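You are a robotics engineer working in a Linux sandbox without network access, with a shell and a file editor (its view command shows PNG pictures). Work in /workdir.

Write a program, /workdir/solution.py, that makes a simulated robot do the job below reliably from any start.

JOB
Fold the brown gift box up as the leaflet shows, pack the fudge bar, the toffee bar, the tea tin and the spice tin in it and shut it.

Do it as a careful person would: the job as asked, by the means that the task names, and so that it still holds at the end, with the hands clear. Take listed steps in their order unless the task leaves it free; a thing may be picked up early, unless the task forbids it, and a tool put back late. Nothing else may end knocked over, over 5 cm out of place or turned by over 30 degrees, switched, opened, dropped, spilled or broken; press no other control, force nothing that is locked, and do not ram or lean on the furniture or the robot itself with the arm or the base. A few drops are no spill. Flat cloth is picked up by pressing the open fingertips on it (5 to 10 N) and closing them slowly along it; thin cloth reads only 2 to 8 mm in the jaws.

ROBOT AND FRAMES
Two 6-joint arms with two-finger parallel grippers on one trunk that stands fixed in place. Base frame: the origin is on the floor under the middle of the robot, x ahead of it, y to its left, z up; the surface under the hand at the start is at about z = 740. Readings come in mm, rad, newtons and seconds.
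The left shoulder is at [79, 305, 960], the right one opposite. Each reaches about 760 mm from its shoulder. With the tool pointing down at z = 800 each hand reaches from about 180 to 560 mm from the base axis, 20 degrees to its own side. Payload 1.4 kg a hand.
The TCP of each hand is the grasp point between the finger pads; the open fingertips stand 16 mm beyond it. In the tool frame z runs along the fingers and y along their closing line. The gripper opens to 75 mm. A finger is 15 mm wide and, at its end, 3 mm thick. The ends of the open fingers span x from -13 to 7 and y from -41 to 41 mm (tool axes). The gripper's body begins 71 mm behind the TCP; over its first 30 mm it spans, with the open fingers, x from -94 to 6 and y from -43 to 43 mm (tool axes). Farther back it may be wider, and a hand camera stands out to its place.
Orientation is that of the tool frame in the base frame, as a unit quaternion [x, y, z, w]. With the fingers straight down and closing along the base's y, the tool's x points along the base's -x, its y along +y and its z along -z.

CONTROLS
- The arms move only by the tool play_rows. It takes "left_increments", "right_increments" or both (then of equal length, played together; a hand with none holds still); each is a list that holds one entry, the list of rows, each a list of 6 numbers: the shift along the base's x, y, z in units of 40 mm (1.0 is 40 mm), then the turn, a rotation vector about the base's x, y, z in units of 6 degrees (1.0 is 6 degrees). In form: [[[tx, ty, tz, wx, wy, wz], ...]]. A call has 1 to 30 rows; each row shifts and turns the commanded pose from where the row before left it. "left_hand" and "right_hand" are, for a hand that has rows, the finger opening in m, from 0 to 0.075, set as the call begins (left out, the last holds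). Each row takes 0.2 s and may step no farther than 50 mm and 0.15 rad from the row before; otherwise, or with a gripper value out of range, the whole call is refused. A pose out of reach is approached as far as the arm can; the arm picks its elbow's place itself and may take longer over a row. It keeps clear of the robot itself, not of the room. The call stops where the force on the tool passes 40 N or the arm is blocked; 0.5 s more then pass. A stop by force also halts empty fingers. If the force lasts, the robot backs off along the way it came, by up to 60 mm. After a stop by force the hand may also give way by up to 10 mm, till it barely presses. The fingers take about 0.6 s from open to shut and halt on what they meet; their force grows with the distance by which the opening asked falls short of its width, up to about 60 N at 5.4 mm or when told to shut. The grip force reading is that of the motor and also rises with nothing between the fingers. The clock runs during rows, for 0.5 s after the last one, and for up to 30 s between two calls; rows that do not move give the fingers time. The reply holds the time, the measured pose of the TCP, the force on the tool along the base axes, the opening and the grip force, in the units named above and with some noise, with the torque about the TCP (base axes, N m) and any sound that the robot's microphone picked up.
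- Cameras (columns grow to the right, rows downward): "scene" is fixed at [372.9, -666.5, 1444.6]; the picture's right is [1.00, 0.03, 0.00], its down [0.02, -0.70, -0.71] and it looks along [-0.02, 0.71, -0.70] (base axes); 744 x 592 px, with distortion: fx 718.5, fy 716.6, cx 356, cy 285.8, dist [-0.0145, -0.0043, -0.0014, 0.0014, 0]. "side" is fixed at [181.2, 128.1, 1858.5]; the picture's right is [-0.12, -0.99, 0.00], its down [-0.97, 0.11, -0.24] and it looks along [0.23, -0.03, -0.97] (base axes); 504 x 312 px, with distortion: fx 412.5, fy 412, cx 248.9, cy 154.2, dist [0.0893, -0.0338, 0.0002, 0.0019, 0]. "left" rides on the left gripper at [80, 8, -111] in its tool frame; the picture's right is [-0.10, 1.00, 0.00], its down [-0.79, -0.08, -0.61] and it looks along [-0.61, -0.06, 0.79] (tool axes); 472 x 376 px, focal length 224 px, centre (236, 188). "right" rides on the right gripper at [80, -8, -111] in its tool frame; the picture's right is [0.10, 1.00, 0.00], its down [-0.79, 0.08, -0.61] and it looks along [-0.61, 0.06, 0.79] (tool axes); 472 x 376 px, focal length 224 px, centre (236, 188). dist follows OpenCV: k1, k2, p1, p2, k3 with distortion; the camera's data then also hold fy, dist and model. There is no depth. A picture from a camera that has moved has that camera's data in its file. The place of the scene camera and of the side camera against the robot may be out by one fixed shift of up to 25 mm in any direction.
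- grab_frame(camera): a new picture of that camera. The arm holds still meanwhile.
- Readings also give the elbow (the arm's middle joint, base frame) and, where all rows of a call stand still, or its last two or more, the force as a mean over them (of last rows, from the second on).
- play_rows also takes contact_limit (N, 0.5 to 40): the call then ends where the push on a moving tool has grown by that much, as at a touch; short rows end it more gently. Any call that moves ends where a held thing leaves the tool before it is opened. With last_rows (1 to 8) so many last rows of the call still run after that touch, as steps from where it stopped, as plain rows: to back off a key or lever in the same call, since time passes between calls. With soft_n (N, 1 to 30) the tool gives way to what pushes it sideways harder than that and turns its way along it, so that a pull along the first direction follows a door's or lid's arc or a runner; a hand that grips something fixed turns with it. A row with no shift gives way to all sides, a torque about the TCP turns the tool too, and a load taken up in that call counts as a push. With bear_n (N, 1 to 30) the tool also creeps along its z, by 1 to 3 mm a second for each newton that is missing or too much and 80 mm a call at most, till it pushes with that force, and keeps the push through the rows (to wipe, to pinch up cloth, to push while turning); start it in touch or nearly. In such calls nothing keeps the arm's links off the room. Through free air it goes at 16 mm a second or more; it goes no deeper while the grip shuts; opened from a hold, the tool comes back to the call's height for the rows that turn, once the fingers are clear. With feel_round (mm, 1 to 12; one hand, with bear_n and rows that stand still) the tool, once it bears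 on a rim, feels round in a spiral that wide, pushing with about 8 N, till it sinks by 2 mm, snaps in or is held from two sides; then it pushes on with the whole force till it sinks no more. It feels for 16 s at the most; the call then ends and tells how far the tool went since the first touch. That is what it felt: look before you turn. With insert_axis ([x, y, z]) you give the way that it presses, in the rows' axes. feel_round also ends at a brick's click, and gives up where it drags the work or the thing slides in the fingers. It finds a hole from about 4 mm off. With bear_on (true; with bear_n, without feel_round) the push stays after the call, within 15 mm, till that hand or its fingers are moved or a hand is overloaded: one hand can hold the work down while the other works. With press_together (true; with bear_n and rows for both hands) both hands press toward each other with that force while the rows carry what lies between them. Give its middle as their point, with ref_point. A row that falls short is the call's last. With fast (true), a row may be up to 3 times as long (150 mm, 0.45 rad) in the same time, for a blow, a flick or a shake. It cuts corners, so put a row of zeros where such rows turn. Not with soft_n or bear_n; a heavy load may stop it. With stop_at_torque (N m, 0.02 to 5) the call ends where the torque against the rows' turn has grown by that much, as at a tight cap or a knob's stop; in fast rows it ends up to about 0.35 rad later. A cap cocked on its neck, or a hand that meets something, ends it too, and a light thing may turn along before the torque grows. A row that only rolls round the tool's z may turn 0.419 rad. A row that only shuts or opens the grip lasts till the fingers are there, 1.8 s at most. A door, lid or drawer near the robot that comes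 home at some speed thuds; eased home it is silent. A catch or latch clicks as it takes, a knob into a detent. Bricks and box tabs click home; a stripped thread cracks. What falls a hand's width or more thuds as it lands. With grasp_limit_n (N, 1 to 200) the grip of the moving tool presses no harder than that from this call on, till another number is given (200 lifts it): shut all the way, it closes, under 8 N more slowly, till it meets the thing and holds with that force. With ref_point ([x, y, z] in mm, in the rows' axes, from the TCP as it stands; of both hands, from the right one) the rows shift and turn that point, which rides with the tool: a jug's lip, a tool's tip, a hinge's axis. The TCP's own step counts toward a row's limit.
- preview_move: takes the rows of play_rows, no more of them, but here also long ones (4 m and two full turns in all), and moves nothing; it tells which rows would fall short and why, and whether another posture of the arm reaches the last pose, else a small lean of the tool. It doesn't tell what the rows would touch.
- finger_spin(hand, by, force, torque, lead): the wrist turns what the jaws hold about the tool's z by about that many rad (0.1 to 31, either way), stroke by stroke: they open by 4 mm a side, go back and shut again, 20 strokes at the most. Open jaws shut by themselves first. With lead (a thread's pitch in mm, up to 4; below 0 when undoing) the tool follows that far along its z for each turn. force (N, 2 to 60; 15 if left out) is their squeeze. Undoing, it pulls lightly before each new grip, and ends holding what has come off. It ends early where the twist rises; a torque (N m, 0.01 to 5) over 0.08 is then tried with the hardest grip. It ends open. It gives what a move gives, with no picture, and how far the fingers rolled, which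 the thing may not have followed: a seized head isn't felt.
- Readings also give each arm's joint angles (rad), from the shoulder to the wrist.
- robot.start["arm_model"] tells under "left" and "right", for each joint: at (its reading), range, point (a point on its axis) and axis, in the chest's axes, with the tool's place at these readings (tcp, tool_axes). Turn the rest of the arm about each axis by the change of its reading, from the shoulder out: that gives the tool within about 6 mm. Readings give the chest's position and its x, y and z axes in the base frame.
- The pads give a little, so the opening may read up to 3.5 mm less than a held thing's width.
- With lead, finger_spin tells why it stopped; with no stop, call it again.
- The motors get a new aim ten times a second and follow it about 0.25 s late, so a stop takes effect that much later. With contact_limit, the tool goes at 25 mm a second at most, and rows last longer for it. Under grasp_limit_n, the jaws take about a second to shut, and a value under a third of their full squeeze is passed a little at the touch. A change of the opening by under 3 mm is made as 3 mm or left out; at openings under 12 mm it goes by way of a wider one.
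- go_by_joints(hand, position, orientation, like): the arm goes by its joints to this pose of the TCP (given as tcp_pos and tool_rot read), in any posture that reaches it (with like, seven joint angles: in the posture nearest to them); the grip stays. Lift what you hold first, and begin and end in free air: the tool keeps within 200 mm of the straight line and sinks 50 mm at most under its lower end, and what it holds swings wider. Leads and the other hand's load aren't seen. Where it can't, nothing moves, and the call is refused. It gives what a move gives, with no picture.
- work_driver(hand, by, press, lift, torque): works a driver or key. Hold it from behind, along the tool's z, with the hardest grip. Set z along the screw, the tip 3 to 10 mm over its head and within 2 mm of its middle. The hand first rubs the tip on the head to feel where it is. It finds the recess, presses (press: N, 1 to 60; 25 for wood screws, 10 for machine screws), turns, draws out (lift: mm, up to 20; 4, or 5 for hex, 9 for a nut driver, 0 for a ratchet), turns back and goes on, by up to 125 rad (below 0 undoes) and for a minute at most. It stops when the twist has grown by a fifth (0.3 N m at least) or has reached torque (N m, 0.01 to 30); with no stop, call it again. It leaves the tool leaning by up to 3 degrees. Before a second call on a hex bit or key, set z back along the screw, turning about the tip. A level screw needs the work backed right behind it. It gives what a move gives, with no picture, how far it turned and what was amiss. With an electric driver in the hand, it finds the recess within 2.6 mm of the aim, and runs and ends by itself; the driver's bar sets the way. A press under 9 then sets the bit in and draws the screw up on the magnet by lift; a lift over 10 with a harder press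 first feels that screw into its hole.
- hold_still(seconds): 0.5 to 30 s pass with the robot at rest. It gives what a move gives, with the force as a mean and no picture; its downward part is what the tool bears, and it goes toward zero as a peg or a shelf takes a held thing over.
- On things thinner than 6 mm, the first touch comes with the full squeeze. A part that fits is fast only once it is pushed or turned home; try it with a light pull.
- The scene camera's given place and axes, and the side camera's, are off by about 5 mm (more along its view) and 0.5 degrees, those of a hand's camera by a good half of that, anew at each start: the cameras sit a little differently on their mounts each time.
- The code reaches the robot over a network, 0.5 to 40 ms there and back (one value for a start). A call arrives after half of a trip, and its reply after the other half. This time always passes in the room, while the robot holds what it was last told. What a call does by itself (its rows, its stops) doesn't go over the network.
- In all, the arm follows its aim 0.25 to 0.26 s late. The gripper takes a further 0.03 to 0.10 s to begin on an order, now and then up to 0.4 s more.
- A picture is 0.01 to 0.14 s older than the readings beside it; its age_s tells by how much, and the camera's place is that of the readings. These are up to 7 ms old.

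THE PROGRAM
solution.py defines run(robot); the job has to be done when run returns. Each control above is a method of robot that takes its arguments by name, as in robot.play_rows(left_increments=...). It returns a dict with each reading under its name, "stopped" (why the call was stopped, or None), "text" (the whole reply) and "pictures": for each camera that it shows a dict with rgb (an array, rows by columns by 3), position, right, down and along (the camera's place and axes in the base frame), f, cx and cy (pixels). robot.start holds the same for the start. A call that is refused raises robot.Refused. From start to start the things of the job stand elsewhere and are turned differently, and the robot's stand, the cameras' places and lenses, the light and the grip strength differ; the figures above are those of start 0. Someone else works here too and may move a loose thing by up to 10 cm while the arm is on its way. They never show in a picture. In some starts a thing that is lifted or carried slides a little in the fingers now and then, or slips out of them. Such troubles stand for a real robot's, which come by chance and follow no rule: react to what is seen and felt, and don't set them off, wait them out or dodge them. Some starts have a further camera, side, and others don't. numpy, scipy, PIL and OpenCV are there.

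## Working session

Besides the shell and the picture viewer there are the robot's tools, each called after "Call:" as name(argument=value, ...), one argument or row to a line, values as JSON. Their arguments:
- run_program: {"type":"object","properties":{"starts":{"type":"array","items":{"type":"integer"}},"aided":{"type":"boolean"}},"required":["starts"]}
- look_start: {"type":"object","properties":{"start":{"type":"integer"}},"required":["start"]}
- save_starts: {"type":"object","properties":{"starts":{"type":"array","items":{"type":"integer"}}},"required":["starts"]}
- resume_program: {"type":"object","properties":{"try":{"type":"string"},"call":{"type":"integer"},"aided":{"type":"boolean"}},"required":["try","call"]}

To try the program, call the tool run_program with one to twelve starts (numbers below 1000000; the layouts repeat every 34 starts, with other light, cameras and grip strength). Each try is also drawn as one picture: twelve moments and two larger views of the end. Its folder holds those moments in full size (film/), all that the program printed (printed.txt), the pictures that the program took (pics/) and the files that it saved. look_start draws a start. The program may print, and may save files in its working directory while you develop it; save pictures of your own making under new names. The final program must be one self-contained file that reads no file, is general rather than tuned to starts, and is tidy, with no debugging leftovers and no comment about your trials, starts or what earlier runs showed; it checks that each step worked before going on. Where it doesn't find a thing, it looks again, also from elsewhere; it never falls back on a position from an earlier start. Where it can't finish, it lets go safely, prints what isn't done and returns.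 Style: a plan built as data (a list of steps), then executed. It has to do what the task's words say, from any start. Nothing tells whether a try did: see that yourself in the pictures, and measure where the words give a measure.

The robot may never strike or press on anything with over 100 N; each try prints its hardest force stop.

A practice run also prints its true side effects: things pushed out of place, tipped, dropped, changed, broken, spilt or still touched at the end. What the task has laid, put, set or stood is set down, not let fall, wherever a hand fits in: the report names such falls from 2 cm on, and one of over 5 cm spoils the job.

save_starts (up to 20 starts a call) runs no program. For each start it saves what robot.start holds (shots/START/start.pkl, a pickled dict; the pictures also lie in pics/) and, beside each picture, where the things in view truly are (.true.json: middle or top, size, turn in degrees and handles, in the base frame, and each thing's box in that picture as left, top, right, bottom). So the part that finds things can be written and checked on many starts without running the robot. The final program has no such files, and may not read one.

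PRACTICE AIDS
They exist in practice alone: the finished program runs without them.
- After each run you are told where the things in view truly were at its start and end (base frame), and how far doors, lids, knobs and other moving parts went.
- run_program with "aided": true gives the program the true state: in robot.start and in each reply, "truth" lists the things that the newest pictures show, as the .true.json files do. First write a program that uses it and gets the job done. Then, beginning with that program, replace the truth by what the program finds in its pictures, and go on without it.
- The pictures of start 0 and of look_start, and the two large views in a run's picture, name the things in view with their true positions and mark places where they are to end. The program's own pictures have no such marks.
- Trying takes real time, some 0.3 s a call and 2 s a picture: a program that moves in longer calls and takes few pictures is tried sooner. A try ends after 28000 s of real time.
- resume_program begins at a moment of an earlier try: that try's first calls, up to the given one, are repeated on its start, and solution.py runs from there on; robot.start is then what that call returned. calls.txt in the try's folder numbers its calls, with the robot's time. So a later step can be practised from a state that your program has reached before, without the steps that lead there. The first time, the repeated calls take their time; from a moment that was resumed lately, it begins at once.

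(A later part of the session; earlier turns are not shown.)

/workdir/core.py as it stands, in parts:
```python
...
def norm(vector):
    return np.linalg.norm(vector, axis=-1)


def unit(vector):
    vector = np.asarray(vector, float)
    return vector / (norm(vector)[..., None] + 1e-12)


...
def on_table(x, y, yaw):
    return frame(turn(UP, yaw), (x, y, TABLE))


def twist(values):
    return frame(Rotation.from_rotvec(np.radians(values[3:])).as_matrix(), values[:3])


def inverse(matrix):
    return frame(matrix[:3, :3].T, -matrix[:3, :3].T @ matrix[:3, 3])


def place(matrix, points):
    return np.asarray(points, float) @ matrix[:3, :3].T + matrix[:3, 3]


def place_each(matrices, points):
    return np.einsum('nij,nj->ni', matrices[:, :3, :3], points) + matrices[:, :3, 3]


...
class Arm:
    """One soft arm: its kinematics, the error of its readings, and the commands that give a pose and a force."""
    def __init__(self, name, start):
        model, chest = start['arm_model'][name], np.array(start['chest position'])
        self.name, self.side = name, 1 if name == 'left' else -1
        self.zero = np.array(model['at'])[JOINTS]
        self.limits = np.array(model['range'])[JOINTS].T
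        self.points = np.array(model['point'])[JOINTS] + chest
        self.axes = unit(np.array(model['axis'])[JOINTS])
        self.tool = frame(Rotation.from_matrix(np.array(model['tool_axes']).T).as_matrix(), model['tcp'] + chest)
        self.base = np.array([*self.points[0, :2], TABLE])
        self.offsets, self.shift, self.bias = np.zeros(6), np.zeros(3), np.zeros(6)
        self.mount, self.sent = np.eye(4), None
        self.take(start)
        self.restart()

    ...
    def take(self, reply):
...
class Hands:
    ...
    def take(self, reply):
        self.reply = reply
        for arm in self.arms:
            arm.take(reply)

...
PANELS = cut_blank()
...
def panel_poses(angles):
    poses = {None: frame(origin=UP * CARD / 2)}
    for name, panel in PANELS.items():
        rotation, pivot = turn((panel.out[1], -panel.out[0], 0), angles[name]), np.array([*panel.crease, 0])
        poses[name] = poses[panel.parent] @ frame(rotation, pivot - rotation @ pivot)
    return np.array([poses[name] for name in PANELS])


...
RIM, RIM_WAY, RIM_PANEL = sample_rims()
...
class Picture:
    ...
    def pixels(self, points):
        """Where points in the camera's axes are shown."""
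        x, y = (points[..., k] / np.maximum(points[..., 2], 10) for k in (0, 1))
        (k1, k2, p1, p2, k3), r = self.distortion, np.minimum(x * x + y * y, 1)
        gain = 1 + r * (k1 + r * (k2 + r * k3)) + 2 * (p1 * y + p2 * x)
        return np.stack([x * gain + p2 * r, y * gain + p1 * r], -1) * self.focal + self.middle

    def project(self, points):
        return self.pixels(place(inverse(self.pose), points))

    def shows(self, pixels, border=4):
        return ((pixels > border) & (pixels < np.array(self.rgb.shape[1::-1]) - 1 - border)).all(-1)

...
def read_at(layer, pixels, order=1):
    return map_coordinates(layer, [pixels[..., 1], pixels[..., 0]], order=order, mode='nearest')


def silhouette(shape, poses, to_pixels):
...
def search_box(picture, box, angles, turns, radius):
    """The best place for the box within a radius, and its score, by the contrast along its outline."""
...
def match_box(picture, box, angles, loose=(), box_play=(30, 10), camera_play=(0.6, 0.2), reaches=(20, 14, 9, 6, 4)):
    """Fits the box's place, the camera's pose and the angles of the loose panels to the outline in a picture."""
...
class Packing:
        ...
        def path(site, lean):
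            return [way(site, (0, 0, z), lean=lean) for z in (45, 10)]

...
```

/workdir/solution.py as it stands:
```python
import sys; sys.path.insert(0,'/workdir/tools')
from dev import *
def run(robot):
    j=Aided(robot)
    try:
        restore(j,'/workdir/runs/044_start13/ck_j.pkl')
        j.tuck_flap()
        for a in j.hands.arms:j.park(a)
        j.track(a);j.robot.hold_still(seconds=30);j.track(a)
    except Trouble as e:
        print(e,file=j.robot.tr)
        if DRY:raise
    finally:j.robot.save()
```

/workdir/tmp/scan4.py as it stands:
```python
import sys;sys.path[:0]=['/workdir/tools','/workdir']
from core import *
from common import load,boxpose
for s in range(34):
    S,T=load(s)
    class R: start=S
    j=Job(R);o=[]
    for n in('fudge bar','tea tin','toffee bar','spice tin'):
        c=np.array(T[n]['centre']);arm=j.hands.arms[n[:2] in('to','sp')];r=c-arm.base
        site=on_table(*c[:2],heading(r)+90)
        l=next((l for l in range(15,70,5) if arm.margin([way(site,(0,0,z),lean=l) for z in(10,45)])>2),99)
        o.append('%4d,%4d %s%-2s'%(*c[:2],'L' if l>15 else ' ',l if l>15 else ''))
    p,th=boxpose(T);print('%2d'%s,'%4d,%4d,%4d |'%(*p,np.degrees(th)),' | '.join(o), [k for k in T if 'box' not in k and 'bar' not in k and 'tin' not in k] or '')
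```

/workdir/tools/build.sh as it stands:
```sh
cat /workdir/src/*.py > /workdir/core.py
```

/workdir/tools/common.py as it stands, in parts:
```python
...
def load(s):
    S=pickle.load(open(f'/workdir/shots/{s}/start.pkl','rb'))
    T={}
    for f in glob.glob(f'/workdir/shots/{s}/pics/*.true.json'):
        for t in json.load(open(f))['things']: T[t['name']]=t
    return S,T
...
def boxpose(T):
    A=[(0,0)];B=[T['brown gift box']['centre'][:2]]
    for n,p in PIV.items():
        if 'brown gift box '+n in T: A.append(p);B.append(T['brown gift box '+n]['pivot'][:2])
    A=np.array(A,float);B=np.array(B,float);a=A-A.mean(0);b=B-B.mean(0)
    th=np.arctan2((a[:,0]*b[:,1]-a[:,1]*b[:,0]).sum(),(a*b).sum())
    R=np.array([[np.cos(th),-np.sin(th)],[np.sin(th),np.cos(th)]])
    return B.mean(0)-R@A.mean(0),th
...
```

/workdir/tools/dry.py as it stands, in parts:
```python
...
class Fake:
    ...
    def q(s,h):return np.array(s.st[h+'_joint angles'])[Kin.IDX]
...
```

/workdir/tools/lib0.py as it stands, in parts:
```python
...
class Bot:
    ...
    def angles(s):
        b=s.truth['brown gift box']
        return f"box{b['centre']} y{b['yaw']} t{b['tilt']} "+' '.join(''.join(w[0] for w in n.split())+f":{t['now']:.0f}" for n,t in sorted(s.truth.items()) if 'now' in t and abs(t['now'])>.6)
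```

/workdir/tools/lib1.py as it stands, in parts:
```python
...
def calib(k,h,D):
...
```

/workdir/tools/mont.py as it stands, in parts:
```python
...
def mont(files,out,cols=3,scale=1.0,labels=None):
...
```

```bash
cd /workdir; cat tools/calrun.py; cat tools/lib1.py; cat tools/vt1.py; cat tools/common.py; cat tools/v.py; ls runs
```

```text
from lib1 import *
import os
def calrun(robot):
    """truth-based calibration, cached per start"""
    key='/workdir/tmp/cal_%d_%d.pkl'%tuple(np.round(np.array(robot.start['left_tcp_pos'][:2])*10))
    b=Bot(robot)
    if os.path.exists(key):return key,b
    B=tbox(b,740);D=[];home=dict(b.cmd)
    park={h:T(frame([0,0,-1],[-1,-.5*g,0]),[300,g*430,960]) for h,g in zip(H,(1,-1))}
    b.move(**park,step=45)
    for h,g in zip(H,(1,-1)):
        k=b.kin[h];base=np.array([60,300*g,740.]);q=b.q(h)
        c=min((ap(B,[0,Y,0]) for Y in range(-40,130,20)),key=lambda p:abs(np.linalg.norm(p-base)-430));r=unit(c-base);t=np.cross([0,0,1],r)
        for out,side,spin,dist in[(15,0,0,230),(15,25,-50,230),(40,20,-90,220),(20,-20,-70,230),(45,-15,0,230),(20,-25,60,220),(40,0,95,230),(20,20,60,200)]:
            R=frame(r*np.tan(np.radians(out))+t*np.tan(np.radians(side))-[0,0,1],-r)@rot([0,0,1],spin)
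            G=T(R,c-R@(np.array([80,0,-111])+dist*np.array([-sd(15),0,cd(15)])));G[2,3]=max(G[2,3],830)
            qq,e=k.ik(G,q)
            if e>1:continue
            q=qq;b.move(**{h:G},step=45,turn=8,rest=1);p=b.snap(h);C=campose(p)
            M,inf=fit(p,inv(C)@B) if type(robot).__name__!='Fake' else (inv(C)@B,dict(n=99,of=99))
            print(h,inf['n'],inf['of'],end='; ')
            if inf['n']>50:D.append((h,{n:v for n,v in b.last.items() if n!='truth'},C,B@inv(M)))
        b.move(**{h:park[h]},step=45,turn=8)
    if type(robot).__name__=='Fake':key='/workdir/tmp/fake.pkl'
    pickle.dump(D,open(key,'wb'));return key,b
def cbot(robot):
    key,b0=calrun(robot);st=robot.start
    class R:
        start={**b0.last,'arm_model':st['arm_model'],'truth':st['truth']}
        def __getattr__(s,n):return getattr(robot,n)
    b=CBot(R(),key);b.cmd=b0.cmd;b.B=tbox(b,740);print(b.x);return b
from vis0 import *
from scipy.optimize import least_squares
import sys
np.set_printoptions(suppress=True,linewidth=200,precision=1)
SAG=np.array([0,.06,.09,.6,.4,0]);LAG=np.radians([.25,.75,.55,.5,.5,.4])
KP=np.array([80,85,85,15,11,11.])
def se3(x): return T(Ro.from_rotvec(np.radians(x[3:])).as_matrix(),x[:3])
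def grav(k,q):
    M,A,P=k.fk(q,True)
    C=np.array([(P[1]+P[2])/2,(P[2]+P[3])/2,(P[3]+P[4])/2,P[5],ap(M,[-35,0,-85])]);m=np.array([1.2,1,.45,.4,.7])
    out=np.zeros(6)
    for j in range(1,6):
        r=((C[j-1:]-P[j])*m[j-1:,None]).sum(0);out[j]=-9.81e-3*(A[j,0]*r[1]-A[j,1]*r[0])
    return out
def calib(k,h,D):
    Q=[np.array(o[1][h+'_joint angles'])[Kin.IDX] for o in D];Gv=[grav(k,q) for q in Q]
    def res(x):
        r=[]
        for q,o,g in zip(Q,D,Gv):
            M=T(np.eye(3),x[12:15])@k.fk(q+np.radians(x[:6]+SAG*g))@inv(k.fk(q))@o[2]@se3(x[6:12])
            d,w=diff(M,o[3]);r.append(np.r_[d,3*np.degrees(w)])
        return np.r_[np.ravel(r),x*np.r_[[.05]*6,.2,.2,.2,1,1,1,.1,.1,.1]]
    return least_squares(res,np.zeros(15),loss='soft_l1').x
from scipy.spatial import cKDTree
def boxpts(lo,hi,s=6):
    g=np.stack(np.meshgrid(*[np.linspace(a,b,max(2,int((b-a)/s)+1)) for a,b in zip(lo,hi)],indexing='ij'),-1)
    m=np.ones(g.shape[:3],bool);m[1:-1,1:-1,1:-1]=False;return g[m]
def cyl(a,b,r,s=7):
    a=np.array(a,float);b=np.array(b,float);R=frame(b-a,[.3,.5,.81]);L=np.linalg.norm(b-a)
    t=np.linspace(0,2*np.pi,int(2*np.pi*r/s)+3)[:-1]
    P=[[r*np.cos(u),r*np.sin(u),z] for u in t for z in np.linspace(0,L,int(L/s)+2)]+[[k*r*np.cos(u),k*r*np.sin(u),z] for u in t[::2] for z in(0,L) for k in(.3,.65)]
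    return np.array(P)@R.T+a
def finger(w):
    P=[]
    for hh in np.arange(0,78,4):
        wd=np.interp(hh,[0,45,55,68,80],[14,60,76,100,100]);t=np.interp(hh,[0,30,45,60,80],[3,7,14,27,27])
        for x in np.linspace(6-wd,6,int(wd/5)+2):
            for y in(0,t):
                for s in(1,-1):P.append([x,s*(w/2+y),16-hh])
    return np.array(P)
def parts(k,q,h,w=75):
    M,A,P=k.fk(q,True);sg=1 if h=='left' else -1;W=ap(M,[-44,0,-166])
    return dict(finger=ap(M,finger(w)),body=ap(M,boxpts([-94,-43,-95],[6,43,-62])),motor=ap(M,cyl([-44,0,-95],[-44,0,-195],30)),cam=ap(M,[[80,8*sg,-111]]),
      j5=cyl(W-A[4]*30*0+ (P[4]-W),W+(P[4]-W)*2.4,30),j4=cyl(P[3]-A[3]*35,P[3]+A[3]*35,30),fore=cyl(P[2],P[3],30))
class CBot(Bot):
    def __init__(s,robot,cal):
        super().__init__(robot);sys.stdout=open('out.txt','w',buffering=1)
        D=pickle.load(open(cal,'rb'));s.x={h:calib(s.kin[h],h,[o for o in D if o[0]==h]) for h in H}
        s.goal={h:s.true(h) for h in H};s.qd={h:s.q(h) for h in H};s.st={h:np.zeros(6) for h in H};s.bias={h:np.zeros(6) for h in H};s.F={h:np.zeros(3) for h in H};s.ff={h:1 for h in H};s.qc=dict(s.qd);s.hist=[];s.Fat={h:np.array([-1,0,16.]) for h in H}
    def true(s,h):
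        k=s.kin[h];q=s.q(h);x=s.x[h]
        return T(np.eye(3),x[12:15])@k.fk(q+np.radians(x[:6]+SAG*grav(k,q)))@inv(k.fk(q))@s.read(h)
    def tocmd(s,h,G):
        k=s.kin[h];x=s.x[h];off=np.radians(x[:6]+SAG*grav(k,s.qd[h]))
        q,e=k.ik(T(np.eye(3),-x[12:15])@G,s.qd[h]+off);q=q-off
        if e>2: s.warn('unreachable',h,round(e),np.degrees(q))
        s.st[h]=np.clip(s.st[h]+(q-s.qd[h])/np.radians(.15),-1,1);s.qd[h]=q
        J=k.jac(q)[1];s.qc[h]=q+LAG*s.st[h]*s.ff[h]+s.bias[h]+J.T@np.r_[s.F[h],np.cross(G[:3,:3]@s.Fat[h],s.F[h])]/1000/KP
        return k.fk(s.qc[h])
    def go(s,left=None,right=None,step=25,turn=6,**kw):
        P={h:([p] if isinstance(p,np.ndarray) else list(p)) for h,p in zip(H,(left,right)) if p is not None}
        out={h:[] for h in P}
        for i in range(max(map(len,P.values()))):
            G={h:P[h][min(i,len(P[h])-1)] for h in P}
            k=max(1,*[int(np.ceil(max(np.linalg.norm(d)/step,np.degrees(np.linalg.norm(w))/turn)-1e-6)) for d,w in (diff(s.goal[h],G[h]) for h in P)])
            for h in P:
                out[h]+=[s.tocmd(h,interp(s.goal[h],G[h],(j+1)/k)) for j in range(k)];s.goal[h]=G[h]
            pp={h:parts(s.kin[h],s.qc[h],h,kw.get(h[0]+'g') if kw.get(h[0]+'g') is not None else s.last[h+'_width']) for h in H}
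            tr={n:cKDTree(v) for n,v in pp['right'].items()}
            d=min((tr[n].query(v,distance_upper_bound=80)[0].min()-22*((m=='cam')+(n=='cam')),m,n) for m,v in pp['left'].items() for n in tr)
            if d[0]<18:s.warn('near',d)
            for h in H:
                for n,v in pp[h].items():
                    d=np.hypot(np.maximum(v[:,0]-150,0),np.maximum(abs(v[:,2]-822)-30,0)).min()-25*(n=='cam')
                    if d<18:s.warn('body',h,n,round(d))
        r=s.move(**out,step=49,turn=8.5,**kw);s.hist.append((dict(s.qc),dict(s.qd),{k:v for k,v in r.items() if k!='truth'}));pickle.dump(s.hist,open('hist.pkl','wb'));return r
    def warn(s,*a):
        f=sys._getframe()
        while f.f_code.co_name!='run':f=f.f_back
        W=s.__dict__.setdefault('W',set())
        if (f.f_lineno,a[0]) not in W:W.add((f.f_lineno,a[0]));print('   WARN line',f.f_lineno,*a)
        if a[0]=='unreachable' and not sys.argv[0].endswith('dry.py'): s.save();raise SystemError('unreachable')
    def trim(s,h,g=1):
        s.bias[h]+=g*(s.qd[h]-s.q(h))
    def rep(s,tag='',B=None):
        B=s.B if B is None else B
        o=[]
        for h in H:
            d,w=diff(s.goal[h],s.true(h));o.append(f"{h[0]} e{B[:3,:3].T@d} F{np.round(B[:3,:3].T@s.last[h+'_contact_force']).astype(int)} w{s.last[h+'_width']:.0f}")
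        print(f"{s.last['time_s']:.0f} {tag}",*o,s.angles())
    def look(s,tag='',cams=('scene','side','left','right')):
        for c in cams:s.snap(c,tag)
def tip(B,p,z,x,at=(0,0,16)):
    R=frame(z,x);return B@T(R,np.asarray(p,float)-R@at)
def sd(a):return np.sin(np.radians(a))
def cd(a):return np.cos(np.radians(a))
def tbox(b,z=742):
    t=b.last.get('truth',[]);D={x['name'].replace('brown gift box ',''):x for x in t}
    from common import PIV
    A=[(0,0)];Q=[b.truth['brown gift box']['centre'][:2]]
    for n,p in PIV.items():
        if n in D and D[n]['pivot'][2]<743: A.append(p);Q.append(D[n]['pivot'][:2])
    if len(A)<4: return T(rot([0,0,1],b.truth['brown gift box']['yaw']),[*Q[0],z])
    A=np.array(A,float);Q=np.array(Q,float);a=A-A.mean(0);q=Q-Q.mean(0)
    R=rot([0,0,1],np.degrees(np.arctan2((a[:,0]*q[:,1]-a[:,1]*q[:,0]).sum(),(a*q).sum())))
    return T(R,[*(Q.mean(0)-R[:2,:2]@A.mean(0)),z])
import sys,time;sys.path[:0]=['/workdir/tools','/workdir']
from core import *
from common import load,boxpose
flat=dict.fromkeys(PANELS,0)
for s in range(34):
    S,T=load(s);p,th=boxpose(T);o='%2d'%s
    for cam in('scene','side'):
        if cam not in S['pictures']:continue
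        P=Picture(S['pictures'][cam]);t=time.time()
        b,sc=search_box(P,on_table(450,0,0),flat,range(0,360,5),320);t1=time.time()
        m=match_box(P,b,flat,camera_play=(10,.3),reaches=(9,6,4,4))
        o+=' | sc %3.0f e %s %4.0f seen %3d missed %3d'%(sc,np.round(b[:2,3]-p).astype(int),(heading(m.box[:,0])-np.degrees(th)+180)%360-180,sum(m.seen.values()),sum(m.missed.values()))
    print(o)
print(t1-t,time.time()-t1)
import json,glob,pickle,numpy as np,cv2
def load(s):
    S=pickle.load(open(f'/workdir/shots/{s}/start.pkl','rb'))
    T={}
    for f in glob.glob(f'/workdir/shots/{s}/pics/*.true.json'):
        for t in json.load(open(f))['things']: T[t['name']]=t
    return S,T
PIV={'back wall':(0,79.1),'front wall':(0,-79.1),'inner wall':(0,-136.8),'left back ear':(-110.3,75.8),'left front ear':(-110.3,-75.7),'left lid wing':(-79.5,204.5),'left side':(-84,0),'lid':(0,130.1),'lid flap':(0,278.2),'right back ear':(110.3,75.8),'right front ear':(110.3,-75.7),'right lid wing':(79.5,204.5),'right side':(84,0),'wall top':(0,-130.1)}
def boxpose(T):
    A=[(0,0)];B=[T['brown gift box']['centre'][:2]]
    for n,p in PIV.items():
        if 'brown gift box '+n in T: A.append(p);B.append(T['brown gift box '+n]['pivot'][:2])
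    A=np.array(A,float);B=np.array(B,float);a=A-A.mean(0);b=B-B.mean(0)
    th=np.arctan2((a[:,0]*b[:,1]-a[:,1]*b[:,0]).sum(),(a*b).sum())
    R=np.array([[np.cos(th),-np.sin(th)],[np.sin(th),np.cos(th)]])
    return B.mean(0)-R@A.mean(0),th
def proj(c,P):
    P=np.asarray(P,float)-c['position']
    z=P@np.asarray(c['along']);x=P@np.asarray(c['right'])/z;y=P@np.asarray(c['down'])/z
    if 'dist' in c:
        k1,k2,p1,p2,k3=c['dist'];r=x*x+y*y;g=1+k1*r+k2*r*r+k3*r**3
        x,y=x*g+2*p1*x*y+p2*(r+2*x*x),y*g+p1*(r+2*y*y)+2*p2*x*y
    return np.stack([c['cx']+c['f']*x,c['cy']+c.get('fy',c['f'])*y],-1)
import sys,glob,pickle; sys.path.insert(0,'/workdir/tools')
from mont import mont
import numpy as np,cv2
from common import proj
run=sorted(glob.glob('/workdir/runs/*'))[-1]
cams=sys.argv[1].split(',');sl=eval('np.s_['+sys.argv[2]+']') if len(sys.argv)>2 else np.s_[:]
L=[l for l in pickle.load(open(run+'/log.pkl','rb'))['log'] if l['cam'] in cams]
L=list(np.array(L,object)[sl])
ims=[]
for l in L:
    im=l['pic']['rgb'][...,::-1]
    if l['cam'] in('scene','side'):
        c=np.array(l['truth']['brown gift box']['centre'])+[0,0,40];u=proj(l['pic'],c);k=np.linalg.norm(c-l['pic']['position'])/l['pic']['f']*1.0
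        im=cv2.warpAffine(im,np.array([[k,0,236-k*u[0]],[0,k,140-k*u[1]]]),(472,280),flags=cv2.INTER_CUBIC)
    ims.append(im[:280].copy())
mont(ims,'/workdir/tmp/m.png',int(sys.argv[3]) if len(sys.argv)>3 else 3,float(sys.argv[4]) if len(sys.argv)>4 else 1,[l['tag']+' %.0f'%l['last']['time_s'] for l in L])
003_start9
004_start32
005_start32
006_start32
007_start32
008_start32
009_start32
010_start32
011_start32
012_start32
013_start32
014_start32
015_start32
016_start32
017_start32
018_start32
019_start32
020_start32
021_start13
022_start13
023_start13
024_start13
025_start23
026_start13
027_start13
028_start13
029_start13
030_start13
031_start13
032_start13
033_start13
034_start13
035_start13
036_start13
037_start13
038_start13
039_start13
040_start13
041_start13
042_start13
043_start13
044_start13
045_start13
046_start13
```

```bash
cd /workdir; for r in 027_start13 035_start13 036_start13 037_start13; do echo == $r; cat runs/$r/solution.py 2>/dev/null | sed -n 3,40p; done; python tmp/scan4.py; cat tools/mont.py
```

```text
== 027_start13
def run(robot):
    j=Aided(robot)
    try:
        j.cal()
        for a in j.hands.arms:j.park(a)
        j.bring_blank(372)
        j.fold_panel('lid','near side',(-84,35),(-1,0),51.4,140,28,342,370);j.park(j.arm('lid'));checkpoint(j,'a')
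        j.fold_panel('front','far side',(84,-20),(1,0),51.4,145,0,370,390);checkpoint(j,'b')
        j.hold_down('lid',150)
        for s in(1,-1):j.fold_ear('front',s,-1)
        j.hold_down('front',-160);j.let_up('lid')
        for s in(1,-1):j.fold_ear('lid',s,1)
        j.park(j.arm('lid'));j.let_up('front');checkpoint(j,'c')
        j.raise_front();checkpoint(j,'d');j.roll_front();j.let_up('lid');j.park(j.arm('front'));j.track(j.arm('front'));checkpoint(j,'e')
    finally:j.robot.save()
== 035_start13
def run(robot):
    j=Aided(robot)
    try:
        restore(j,'/workdir/runs/027_start13/ck_b.pkl')
        j.hands.travel(j.arm('front'),way(j.site((110,-40),(1,0),(0,-1)),(0,0,70),lean=30),70)
        j.hold_down('lid',55,25,20)
        j.crease_over('front','far side',(84,-30),(1,0),51.4,168,30)
        j.crease_over('front','near side',(-84,-30),(-1,0),51.4,168,30)
        j.hands.travel(j.arm('front'),way(j.site((0,-150),(1,0),(0,-1)),(0,0,90),lean=30),70)
        j.track(j.arm('front'));checkpoint(j,'b2')
    finally:j.robot.save()
== 036_start13
def run(robot):
    j=Aided(robot)
    try:
        restore(j,'/workdir/runs/035_start13/ck_b2.pkl')
        j.crease_over('front','far side',(84,-30),(1,0),51.4,160,30)
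        j.track(j.arm('front'))
        for s in(1,-1):j.fold_ear('front',s,-1)
        j.let_up('lid');j.hands.travel(j.arm('lid'),way(j.site((0,140),(1,0),(0,1)),(0,0,80),lean=30),70)
        j.track(j.arm('lid'))
        j.hold_down('front',-10)
        for s in(1,-1):j.fold_ear('lid',s,1)
        j.park(j.arm('lid'));j.let_up('front');checkpoint(j,'c')
        j.lift_front();checkpoint(j,'d');j.roll_front();j.park(j.arm('front'));j.let_up('lid');j.track(j.arm('front'));checkpoint(j,'e')
    finally:j.robot.save()
== 037_start13
def run(robot):
    j=Aided(robot)
    try:
        restore(j,'/workdir/runs/036_start13/ck_d.pkl')
        j.roll_front();j.park(j.arm('front'));j.let_up('lid');j.track(j.arm('front'));checkpoint(j,'e')
    finally:j.robot.save()
 0  382, 164, -34 |  575, 563 L25 |  342, 510     |  362,-268     |  546, -61     
 1  457, -46, 164 |  434, 311     |  653, 342 L25 |  523,-346     |  677,-462 L35 
 2  420,  42, 151 |  523, 282     |  349, 321     |  469,-391     |  268,-333 L99 
 3  461,  22, 156 |  470, 487     |  396, 354     |  231,-288 L99 |  506,-376     
 4  338, 126, 154 |  376, 493     |  523, 450     |  472,-189     |  418,-327     
 5  489, 120, -31 |  473, 496     |  424, 387     |  409,-186     |  551,-314     
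 6  407, -57, -19 |  543, 381     |  266, 134 L99 |  337,-446     |  412,-334     
 7  480, -54,  29 |  610, 298     |  431, 411     |  407,-373     |  439,-282     
 8  442, 121,  17 |  390, 560     |  482, 494     |  482,-229     |  469,-140     
 9  438, 117, 163 |  443, 497     |  572, 417     |  547,-190     |  453,-269     
10  395, 134,   5 |  525, 446     |  316, 513     |  386,-196     |  367,-388     
11  453,  37,-153 |  328, 367     |  450, 433     |  347,-279     |  282,-441 L99 
12  460,  64, 142 |  503, 307     |  629, 309 L20 |  711,-298 L40 |  515,-340     
13  455,  39, -43 |  650, 379 L25 |  437, 303     |  365,-286     |  550,-225     
14  467, -60, 145 |  551, 259     |  422, 381     |  445,-437     |  279,-388 L99 
15  548,  63,  24 |  437, 422     |  615, 491 L25 |  390,-151     |  478,-276     
16  433, -24,  -6 |  488, 325     |  492, 403     |  454,-302     |  334,-289     
17  385, 201, 149 |  375, 422     |  279, 452 L99 |  291,-214 L99 |  353,-451     
18  451, -73,-164 |  564, 143     |  370, 235     |  315,-590     |  342,-382     
19  468, -20, 148 |  361, 397     |  483, 259     |  453,-414     |  586,-231     
20  458,  27,  48 |  487, 278     |  353, 413     |  346,-325     |  557,-270     
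21  532,  31, 156 |  437, 340     |  367, 173     |  411,-438     |  700,-419 L40 
22  439, 134,  -6 |  446, 559     |  564, 519     |  464,-282     |  589,-371     
23  448,-106, 130 |  370, 169     |  560, 312     |  633,-474 L25 |  479,-371     
24  442, -65, -17 |  248, 272 L99 |  239, 129 L99 |  227,   3 L99 |  407,-312     
25  470, -63, 175 |  666, 297 L30 |  347, 211     |  664,-343 L30 |  379,-465     
26  347,-187,  35 |  336, 348     |  432, 145     |  555,-441     |  475,-520     
27  421,  -4, -18 |  394, 432     |  482, 534     |  358,-247     |  613,-233 L20 
28  526,-127, -13 |  509, 274     |  387, 255     |  545,-390     |  543,-512     
29  508,  11,-158 |  394, 327     |  601, 456 L20 |  450,-472     |  397,-260     
30  481,-157,  24 |  454, 221     |  366, 258     |  404,-383     |  684,-438 L35 
31  442, -77,-156 |  290, 290 L99 |  267, 110 L99 |  432,-444     |  526,-572     
32  391,  22, 170 |  337, 372     |  390, 271     |  591,-284     |  385,-361     
33  447,-149,  16 |  290, 205 L99 |  267, 280 L99 |  212,-143 L99 |  227,-434 L99 
import sys,cv2,numpy as np
def mont(files,out,cols=3,scale=1.0,labels=None):
    ims=[cv2.imread(f) if isinstance(f,str) else f for f in files]
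    ims=[cv2.resize(i,None,fx=scale,fy=scale,interpolation=cv2.INTER_AREA if scale<1 else cv2.INTER_CUBIC) for i in ims]
    h=max(i.shape[0] for i in ims);w=max(i.shape[1] for i in ims)
    rows=(len(ims)+cols-1)//cols
    M=np.zeros((rows*h,cols*w,3),np.uint8)
    for k,i in enumerate(ims):
        r,c=divmod(k,cols)
        M[r*h:r*h+i.shape[0],c*w:c*w+i.shape[1]]=i
        t=labels[k] if labels else (files[k][-28:] if isinstance(files[k],str) else str(k))
        cv2.putText(M,t,(c*w+3,r*h+12),0,0.42,(0,255,255),1)
    cv2.imwrite(out,M)
if __name__=='__main__':
    mont(sys.argv[4:],sys.argv[1],int(sys.argv[2]),float(sys.argv[3]))
```

View /workdir/start0/pics/000_scene.png

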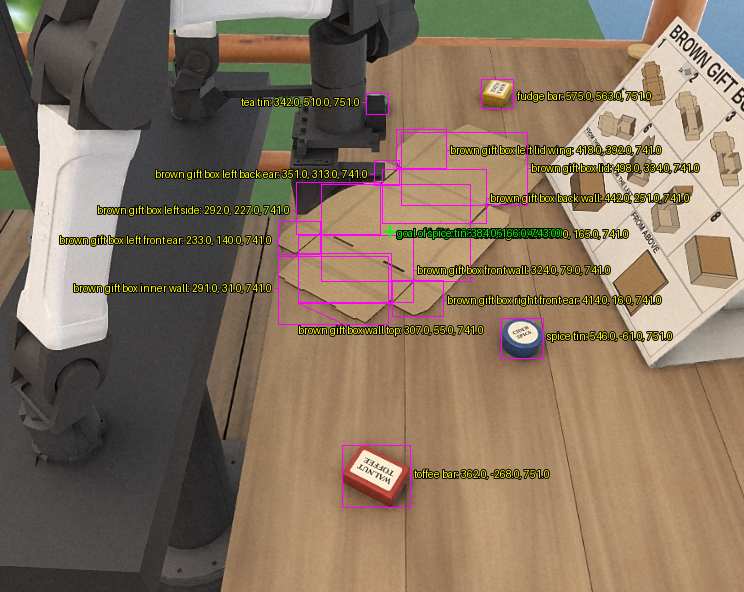

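```bash
cd /workdir; cat > tmp/ls.py <<'E'
import pickle,glob,sys
for r in sorted(glob.glob('/workdir/runs/0[234]*/log.pkl')):
    try:L=pickle.load(open(r,'rb'))['log']
    except Exception as e:continue
    print(r[14:25],' '.join(l['tag']+l['cam'][0] for l in L if l['cam'] in('left','right')))
E
python tmp/ls.py; cat > tmp/sh1.py <<'E'
import sys,pickle;sys.path.insert(0,'/workdir/tools')
from mont import mont
L=pickle.load(open('/workdir/runs/036_start13/log.pkl','rb'))['log']
L=[l for l in L if l['cam'] in('left','right')]
mont([l['pic']['rgb'][...,::-1].copy() for l in L][:6],'/workdir/tmp/m.png',3,1,[l['tag'] for l in L])
E
python tmp/sh1.py
```

```text
021_start13 
022_start13 
023_start13 
024_start13 
025_start23 
026_start13 5l 22l
027_start13 5l 22l 34l 44l 53l 60r 77r 90r 99r 124r 139r
028_start13 108r 110r 112r 114r 116r 118r 120r 122r 124r 126r 128r 130r 132r
029_start13 124r 132r 138r
030_start13 139r 150r 154r 156r 158r 160r 162r 164r 166r 173r
031_start13 
032_start13 139r 146r 150r 152r 154r 156r 158r 160r 162r 169r
033_start13 139r 148r 152r 154r 156r 158r 160r 162r 164r 171r
034_start13 139r 145r 151r 162r 166r 168r 170r 172r 174r 181r
035_start13 128r
036_start13 139r 150l 166r 174r 181r 190r 194r 196r 198r 200r 202r 204r 206r 213r
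037_start13 181r 193r 195r 199r 206r
038_start13 
039_start13 205r
040_start13 202l 220l
041_start13 225l 231l 233l 235l 237l 239l 243l 245l
042_start13 202l 220l 233l 251l 263l 280l 285l 303l 320r 328l
043_start13 
044_start13 204l 222l 235l 253l 265l 285l 290l 308l 325r 333l 373l 380r 385r 399r
045_start13 385r 397r 401r
046_start13 385r 400r 404r
```

View /workdir/tmp/m.png

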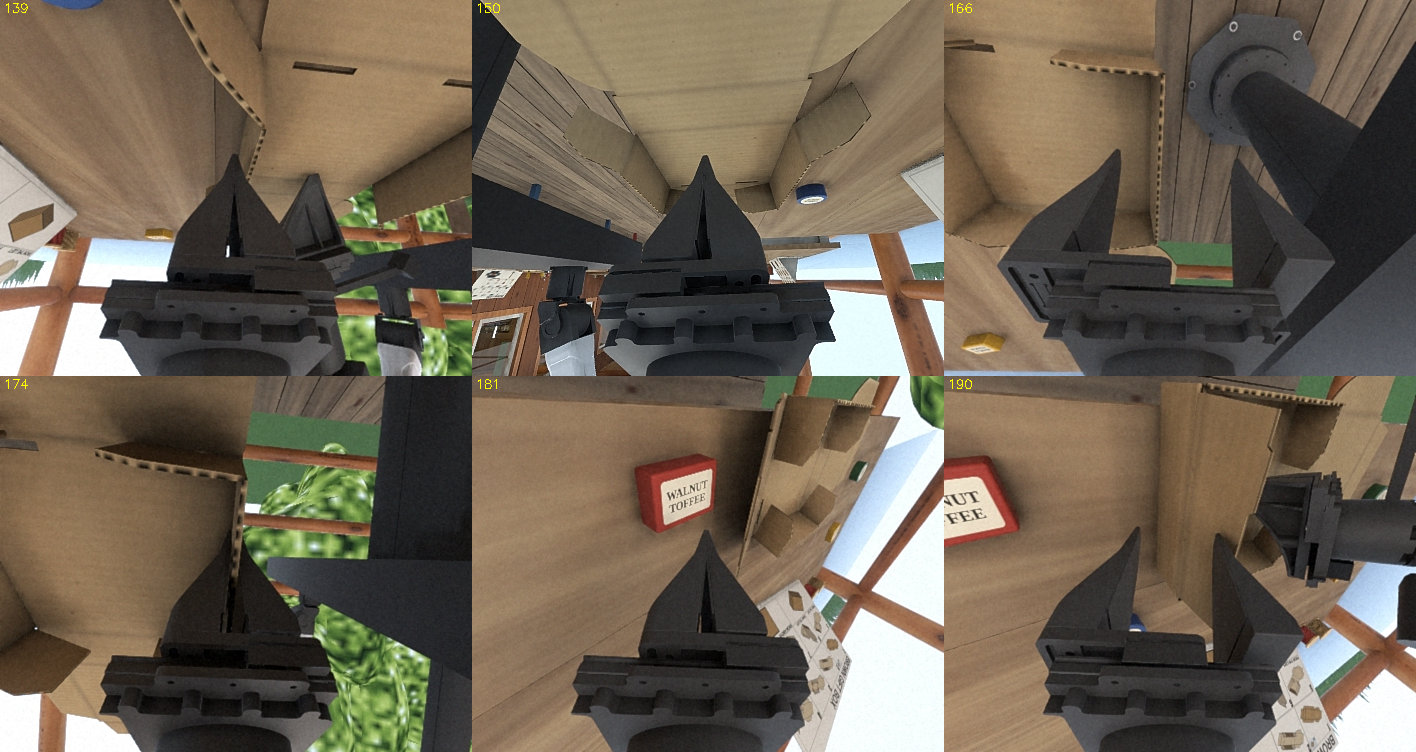

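```bash
cd /workdir
cat > tools/logs.py <<'E'
"""old logs as groups of calibrated pictures with truth"""
import sys,pickle,glob;sys.path[:0]=['/workdir/tools','/workdir']
from core import *
import lib1
from common import load,boxpose
def tbox(truth):
    T={('brown gift box '+n if n!='brown gift box' else n):t for n,t in truth.items() if n=='brown gift box' or n in('front wall','back wall','left side','right side')}
    b=truth['brown gift box'];return on_table(*b['centre'][:2],b['yaw'])
def tangles(truth,m):
    A=dict.fromkeys(PANELS,0)
    for n,t in truth.items():
        if 'now' in t:A[n.replace('lid ','').replace('right','far' if m>0 else 'near').replace('left','near' if m>0 else 'far')]=t['now']
    return A
def old(runs):
    S,T=load(13);arms={h:Arm(h,S) for h in('left','right')}
    D=pickle.load(open('/workdir/tmp/cal_%d_%d.pkl'%tuple(np.round(np.array(S['left_tcp_pos'][:2])*10)),'rb'))
    for h,a in arms.items():
        x=lib1.calib(lib1.Kin(S['arm_model'][h],np.array(S['chest position'])),h,[o for o in D if o[0]==h]);a.offsets=np.radians(x[:6]);a.shift=x[12:15];a.mount=twist(x[6:12])
    p,th=boxpose(T);B=on_table(*p,np.degrees(th));fixed={}
    for c in('scene','side'):
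        P=Picture(S['pictures'][c]);b,_=search_box(P,B,dict.fromkeys(PANELS,0),(-2,0,2),60);P.pose=B@inverse(b)@P.pose
        fixed[c]=match_box(P,B,dict.fromkeys(PANELS,0),box_play=(0,0),camera_play=(15,.5),reaches=(9,6,4,4)).camera
    for r in runs:
        G={}
        for l in pickle.load(open(glob.glob('/workdir/runs/%03d*/log.pkl'%r)[0],'rb'))['log']:G.setdefault(l['last']['time_s'],[]).append(l)
        for t,g in G.items():
            tr=g[-1]['truth'];pics=[]
            if tr['brown gift box']['tilt']>3:continue
            for l in g:
                P=Picture(l['pic']);P.name=l['cam']
                if l['cam'] in arms:a=arms[l['cam']];a.take(l['last']);P.pose=a.pose@inverse(a.read)@P.given@a.mount
                else:P.pose=fixed[l['cam']]
                pics.append(P)
            yield '%d:%s'%(r,g[0]['tag']),pics,tbox(tr),tangles(tr,1)
if __name__=='__main__':
    G=[g for g in old((27,35,36,44,46)) if len(g[1])>=3];pickle.dump(G,open('/workdir/tmp/old.pkl','wb'));print([g[0] for g in G])
    S,T=load(13)
    for k in glob.glob('/workdir/tmp/cal_*.pkl'):
        D=pickle.load(open(k,'rb'))
        for h in('left','right'):print(h,lib1.calib(lib1.Kin(S['arm_model'][h],np.array(S['chest position'])),h,[o for o in D if o[0]==h]))
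E
sh tools/build.sh; python tools/logs.py
cat > tmp/ang.py <<'E'
import sys,pickle,time;sys.path[:0]=['/workdir/tools','/workdir']
from core import *
BOUNDS=np.array([(np.min(p.outline,0),np.max(p.outline,0)) for p in PANELS.values()])
RIM_HINGE=np.zeros(len(RIM),int)
for n,p in enumerate(PANELS.values()):
    if n:RIM_HINGE[(abs((RIM[:,:2]-p.crease)@p.out)<.1)&((RIM[:,:2]>BOUNDS[n,0]-.1)&(RIM[:,:2]<BOUNDS[n,1]+.1)).all(1)]=n
def prep(P,box,angles):
    lum=np.log(cv2.GaussianBlur(P.rgb.astype(np.float32).mean(2),(0,0),.7)+8)
    J=0
    for layer in(lum,cv2.GaussianBlur(P.cardness,(0,0),1)*3):
        gy,gx=np.gradient(layer);J=J+np.dstack([gx*gx,gx*gy,gy*gy])
    P.J=cv2.GaussianBlur(J,(0,0),1)
    m=silhouette(lum.shape,inverse(P.pose)@box@panel_poses(angles),P.pixels)>0
    usual=np.percentile(P.warmth[m],75);P.foreign=P.warmth<max(usual-.3,.15)
    lev=np.median(P.cardness[m&~P.foreign]) if (m&~P.foreign).any() else 0
    P.card=np.clip((cv2.GaussianBlur(P.cardness,(0,0),1)-lev+.09)/.05,0,1)
    P.foreign=cv2.dilate(P.foreign.astype(np.uint8),np.ones((5,5)))
def evidence(P,box,angles,names):
    poses=inverse(P.pose)@box@panel_poses(angles)
    sharp=np.abs(list(angles.values()))>40;sharp[0]=True
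    k=np.array([n in names for n in PANELS])[RIM_PANEL]&sharp[RIM_HINGE]
    pts,ahead=(place_each(poses[RIM_PANEL[k]],r) for r in(RIM[k],(RIM+RIM_WAY)[k]))
    inner=place_each(poses[RIM_PANEL[k]],np.c_[np.clip(RIM[k,:2],BOUNDS[RIM_PANEL[k],0]+7,BOUNDS[RIM_PANEL[k],1]-7),RIM[k,2]])
    px=P.pixels(pts);vis=P.shows(px)&(read_at(P.foreign,px,0)==0)
    for pose,(lo,hi) in zip(poses,BOUNDS):
        I=inverse(pose);eye=I[:3,3];q=place(I,pts);c=(eye+(q-eye)*(eye[2]/(eye[2]-q[:,2]+1e-9))[:,None])[:,:2]
        vis&=~((q[:,2]*np.sign(eye[2])<-1)&((c>lo)&(c<hi)).all(1))
    d=P.pixels(ahead)-px;t=unit(d);xx,xy,yy=(read_at(P.J[...,i],px) for i in range(3))
    al=xx*t[:,0]**2+2*xy*t[:,0]*t[:,1]+yy*t[:,1]**2;ac=xx+yy-al
    e=np.maximum(np.sqrt(abs(ac))-KA*np.sqrt(abs(al)),0);e=e/(e+E0)
    c=read_at(P.card,P.pixels(inner))
    return ((e*(1-KC+KC*c)-B0)*vis*np.minimum(norm(d),1)).sum()
KA,E0,KC,B0=map(float,sys.argv[1:5])
G=pickle.load(open('/workdir/tmp/old.pkl','rb'));E=[];t0=time.time()
for tag,pics,box,A in G:
    pics=[p for p in pics if p.name!='side'];o=tag
    for p in pics:prep(p,box,A)
    for n in PANELS:
        if n in('floor','wall top') or abs(A[n])<3:continue
        fam={n}
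        for m,p in PANELS.items():
            if p.parent in fam and not('ear' in m and A[n]>50):fam.add(m)
        R=np.arange(-60 if 'ear' in n else -3,125,3);sc=np.array([sum(evidence(p,box,{**A,n:a},fam) for p in pics) for a in R])
        e=R[sc.argmax()]-A[n];E.append(e)
        if abs(e)>7:o+=' %s %d>%d(%.0f/%.0f)'%(''.join(w[0] for w in n.split()),A[n],R[sc.argmax()],sc[abs(R-A[n])<5].max(),sc.max())
    if len(sys.argv)>5 and o!=tag:print(o)
E=np.abs(E);print(sys.argv[1:5],len(E),(E>7).sum(),(E>15).sum(),np.median(E),time.time()-t0)
E
python tmp/ang.py .5 .03 .5 .3 v
```

```text
['27:5', '27:22', '27:34', '27:44', '27:53', '27:60', '27:77', '27:90', '27:99', '27:124', '27:139', '35:128', '36:139', '36:150', '36:166', '36:181', '36:190', '36:206', '36:213', '44:204', '44:222', '44:235', '44:253', '44:265', '44:285', '44:290', '44:308', '44:333', '44:373', '44:380', '44:385', '44:399', '46:385', '46:400', '46:404']
left [-0.1 -1.3 -0.2  2.4  0.1  2.2  1.6  3.9 -0.2  0.2  0.2 -0.  10.9  2.5 -7.4]
right [ 0.2 -1.6  0.6 -0.1  1.3 -0.1  1.8  1.1  7.1  0.1  0.2 -0.1  4.   4.3 -2.2]
left [-0.5 -0.5 -0.3  0.9  0.7 -4.   2.3  3.5 -0.1  0.1 -0.3 -0.5  3.5 -4.6 -1.3]
right [ 0.3 -1.7  0.5  3.1  0.9 -1.6  1.4  2.8  1.3 -0.1  0.3  0.1 15.5  2.  -6.1]
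27:22 ns 15>3(36/38)
27:34 ns 20>-3(22/28)Traceback (most recent call last):
  File "/workdir/tmp/ang.py", line 45, in <module>
    if abs(e)>7:o+=' %s %d>%d(%.0f/%.0f)'%(''.join(w[0] for w in n.split()),A[n],R[sc.argmax()],sc[abs(R-A[n])<5].max(),sc.max())
                                                                                                ~~~~~~~~~~~~~~~~~~~~~^^
    return umr_maximum(a, axis, None, out, keepdims, initial, where)
ValueError: zero-size array to reduction operation maximum which has no identity
```

```bash
cd /workdir; sed -i "s/sc\[abs(R-A\[n\])<5\].max()/sc[abs(R-A[n]).argmin()]/; s/else -3,125,3/else -3,155 if 'ear' in n else 125,3/" tmp/ang.py; python tmp/ang.py .5 .03 .5 .3 v
cat > tools/ov.py <<'E'
import sys,pickle;sys.path[:0]=['/workdir/tools','/workdir']
from core import *
from mont import mont
def overlay(P,box,A,col=(0,255,0),k=1.5,im=None):
    if im is None:im=cv2.resize(P.rgb[...,::-1],None,fx=k,fy=k,interpolation=cv2.INTER_CUBIC)
    poses=inverse(P.pose)@box@panel_poses(A);q=place_each(poses[RIM_PANEL],RIM)[::2]
    for u in (P.pixels(q[q[:,2]>20])+.5)*k-.5:
        if abs(u).max()<3000:cv2.circle(im,tuple(np.round(u*4).astype(int)),3,col,-1,cv2.LINE_AA,2)
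    return im
def crop(P,box,im,k=1.5,w=700,h=420):
    if P.rgb.shape[0]==376:return im[:h,:w]
    u=P.project(place(box,(0,60,20)))*k;x=int(np.clip(u[0]-w/2,0,max(0,im.shape[1]-w)));y=int(np.clip(u[1]-h/2,0,max(0,im.shape[0]-h)));return im[y:y+h,x:x+w]
if __name__=='__main__':
    G={g[0]:g for g in pickle.load(open('/workdir/tmp/old.pkl','rb'))};ims=[]
    for t in sys.argv[1:]:
        _,pics,box,A=G[t];ims+=[crop(p,box,overlay(p,box,A)) for p in pics if p.name!='side']
    mont(ims,'/workdir/tmp/m.png',2)
E
python tools/ov.py 27:34 44:290
```

```text
27:22 ns 15>3(35/38)
27:34 ns 20>-3(22/28)
27:53 ns 135>-12(6/9)
27:60 ns 72>135(20/25)
27:77 ns 72>144(9/12) fs 11>-3(37/41)
27:90 ns 72>147(10/16)
27:99 ns 71>138(3/5) fs 141>93(10/13)
27:139 ns 66>111(9/11) fs 73>84(13/16) ffe 71>111(4/4)
36:139 ns 93>150(21/27) nfe -41>93(0/2)
36:150 nfe 88>132(4/4)
36:181 nfe 87>78(16/19)
36:190 iw 3>66(7/16) nfe 89>12(-2/1)
36:206 iw 63>78(11/17) nfe 89>147(-1/2) ffe 89>114(2/8)
36:213 iw 29>54(9/20) nfe 88>75(2/5) nbe 88>105(8/10) ffe 87>75(4/6)
44:204 iw 99>90(20/21) nfe 89>99(2/4) ffe 89>102(2/5)
44:222 ns 90>-60(2/3) nw 25>39(6/16) ffe 89>108(5/7)
44:235 nw 61>138(14/22) nfe 89>102(2/6) fs 90>102(2/2) ffe 89>147(0/0) fbe 83>75(6/11)
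44:253 fw 89>102(9/15) iw 99>51(7/8) nw 61>114(17/18) nfe 89>108(3/6) fs 90>45(0/1) fw 23>12(13/20) ffe 89>114(0/0) fbe 83>66(1/5)
44:265 fw 89>111(4/25) iw 99>81(4/5) nw 60>135(20/22) ffe 89>108(2/5) fbe 83>69(7/9)
44:285 nfe 89>102(1/4) ffe 89>102(3/10)
44:290 iw 99>84(6/6) nfe 89>-60(0/0) nbe 87>75(4/4) fw 90>81(10/13) ffe 89>102(2/3)
44:308 ns 90>78(1/1) nfe 89>18(0/1) nbe 87>-51(1/2) fw 89>75(9/11) ffe 89>102(2/5) fbe 83>69(2/3)
44:333 nw 89>78(5/7) nfe 89>108(3/9) ffe 89>105(3/7)
44:373 fw 89>114(35/58) iw 99>-3(14/15) nw 89>-60(3/4) nfe 89>153(2/5) nbe 87>99(1/2) fw 89>75(8/8) ffe 89>114(3/7)
44:380 iw 97>114(1/7) bw 90>102(56/78) f 69>81(13/27) nfe 89>66(0/2) nbe 90>120(7/8) fs 89>114(6/7) fw 89>111(5/7) ffe 89>81(0/2)
44:385 iw 97>108(8/17) f 69>78(18/21) nfe 89>153(0/4) nbe 90>147(2/7) fbe 90>66(2/3)
44:399 fw 89>81(24/27) iw 97>123(5/7) nw 89>105(0/2) nfe 89>66(0/3) nbe 88>138(1/1) ffe 89>150(2/6)
46:385 iw 97>108(9/18) f 69>78(19/22) nfe 89>153(0/2) nbe 90>153(1/7) fbe 90>66(2/3)
46:400 iw 97>123(22/25) f 87>57(12/13) nfe 89>72(0/3) nbe 89>18(0/0) fw 88>96(13/17) ffe 89>75(2/5) fbe 90>78(2/4)
46:404 iw 97>123(22/25) f 87>72(12/13) nfe 89>72(-0/4) nbe 89>18(0/0) fw 88>96(12/17) ffe 89>78(2/5) fbe 90>75(2/4)
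['.5', '.03', '.5', '.3'] 259 110 67 4.900000000000006 35.11878776550293
```

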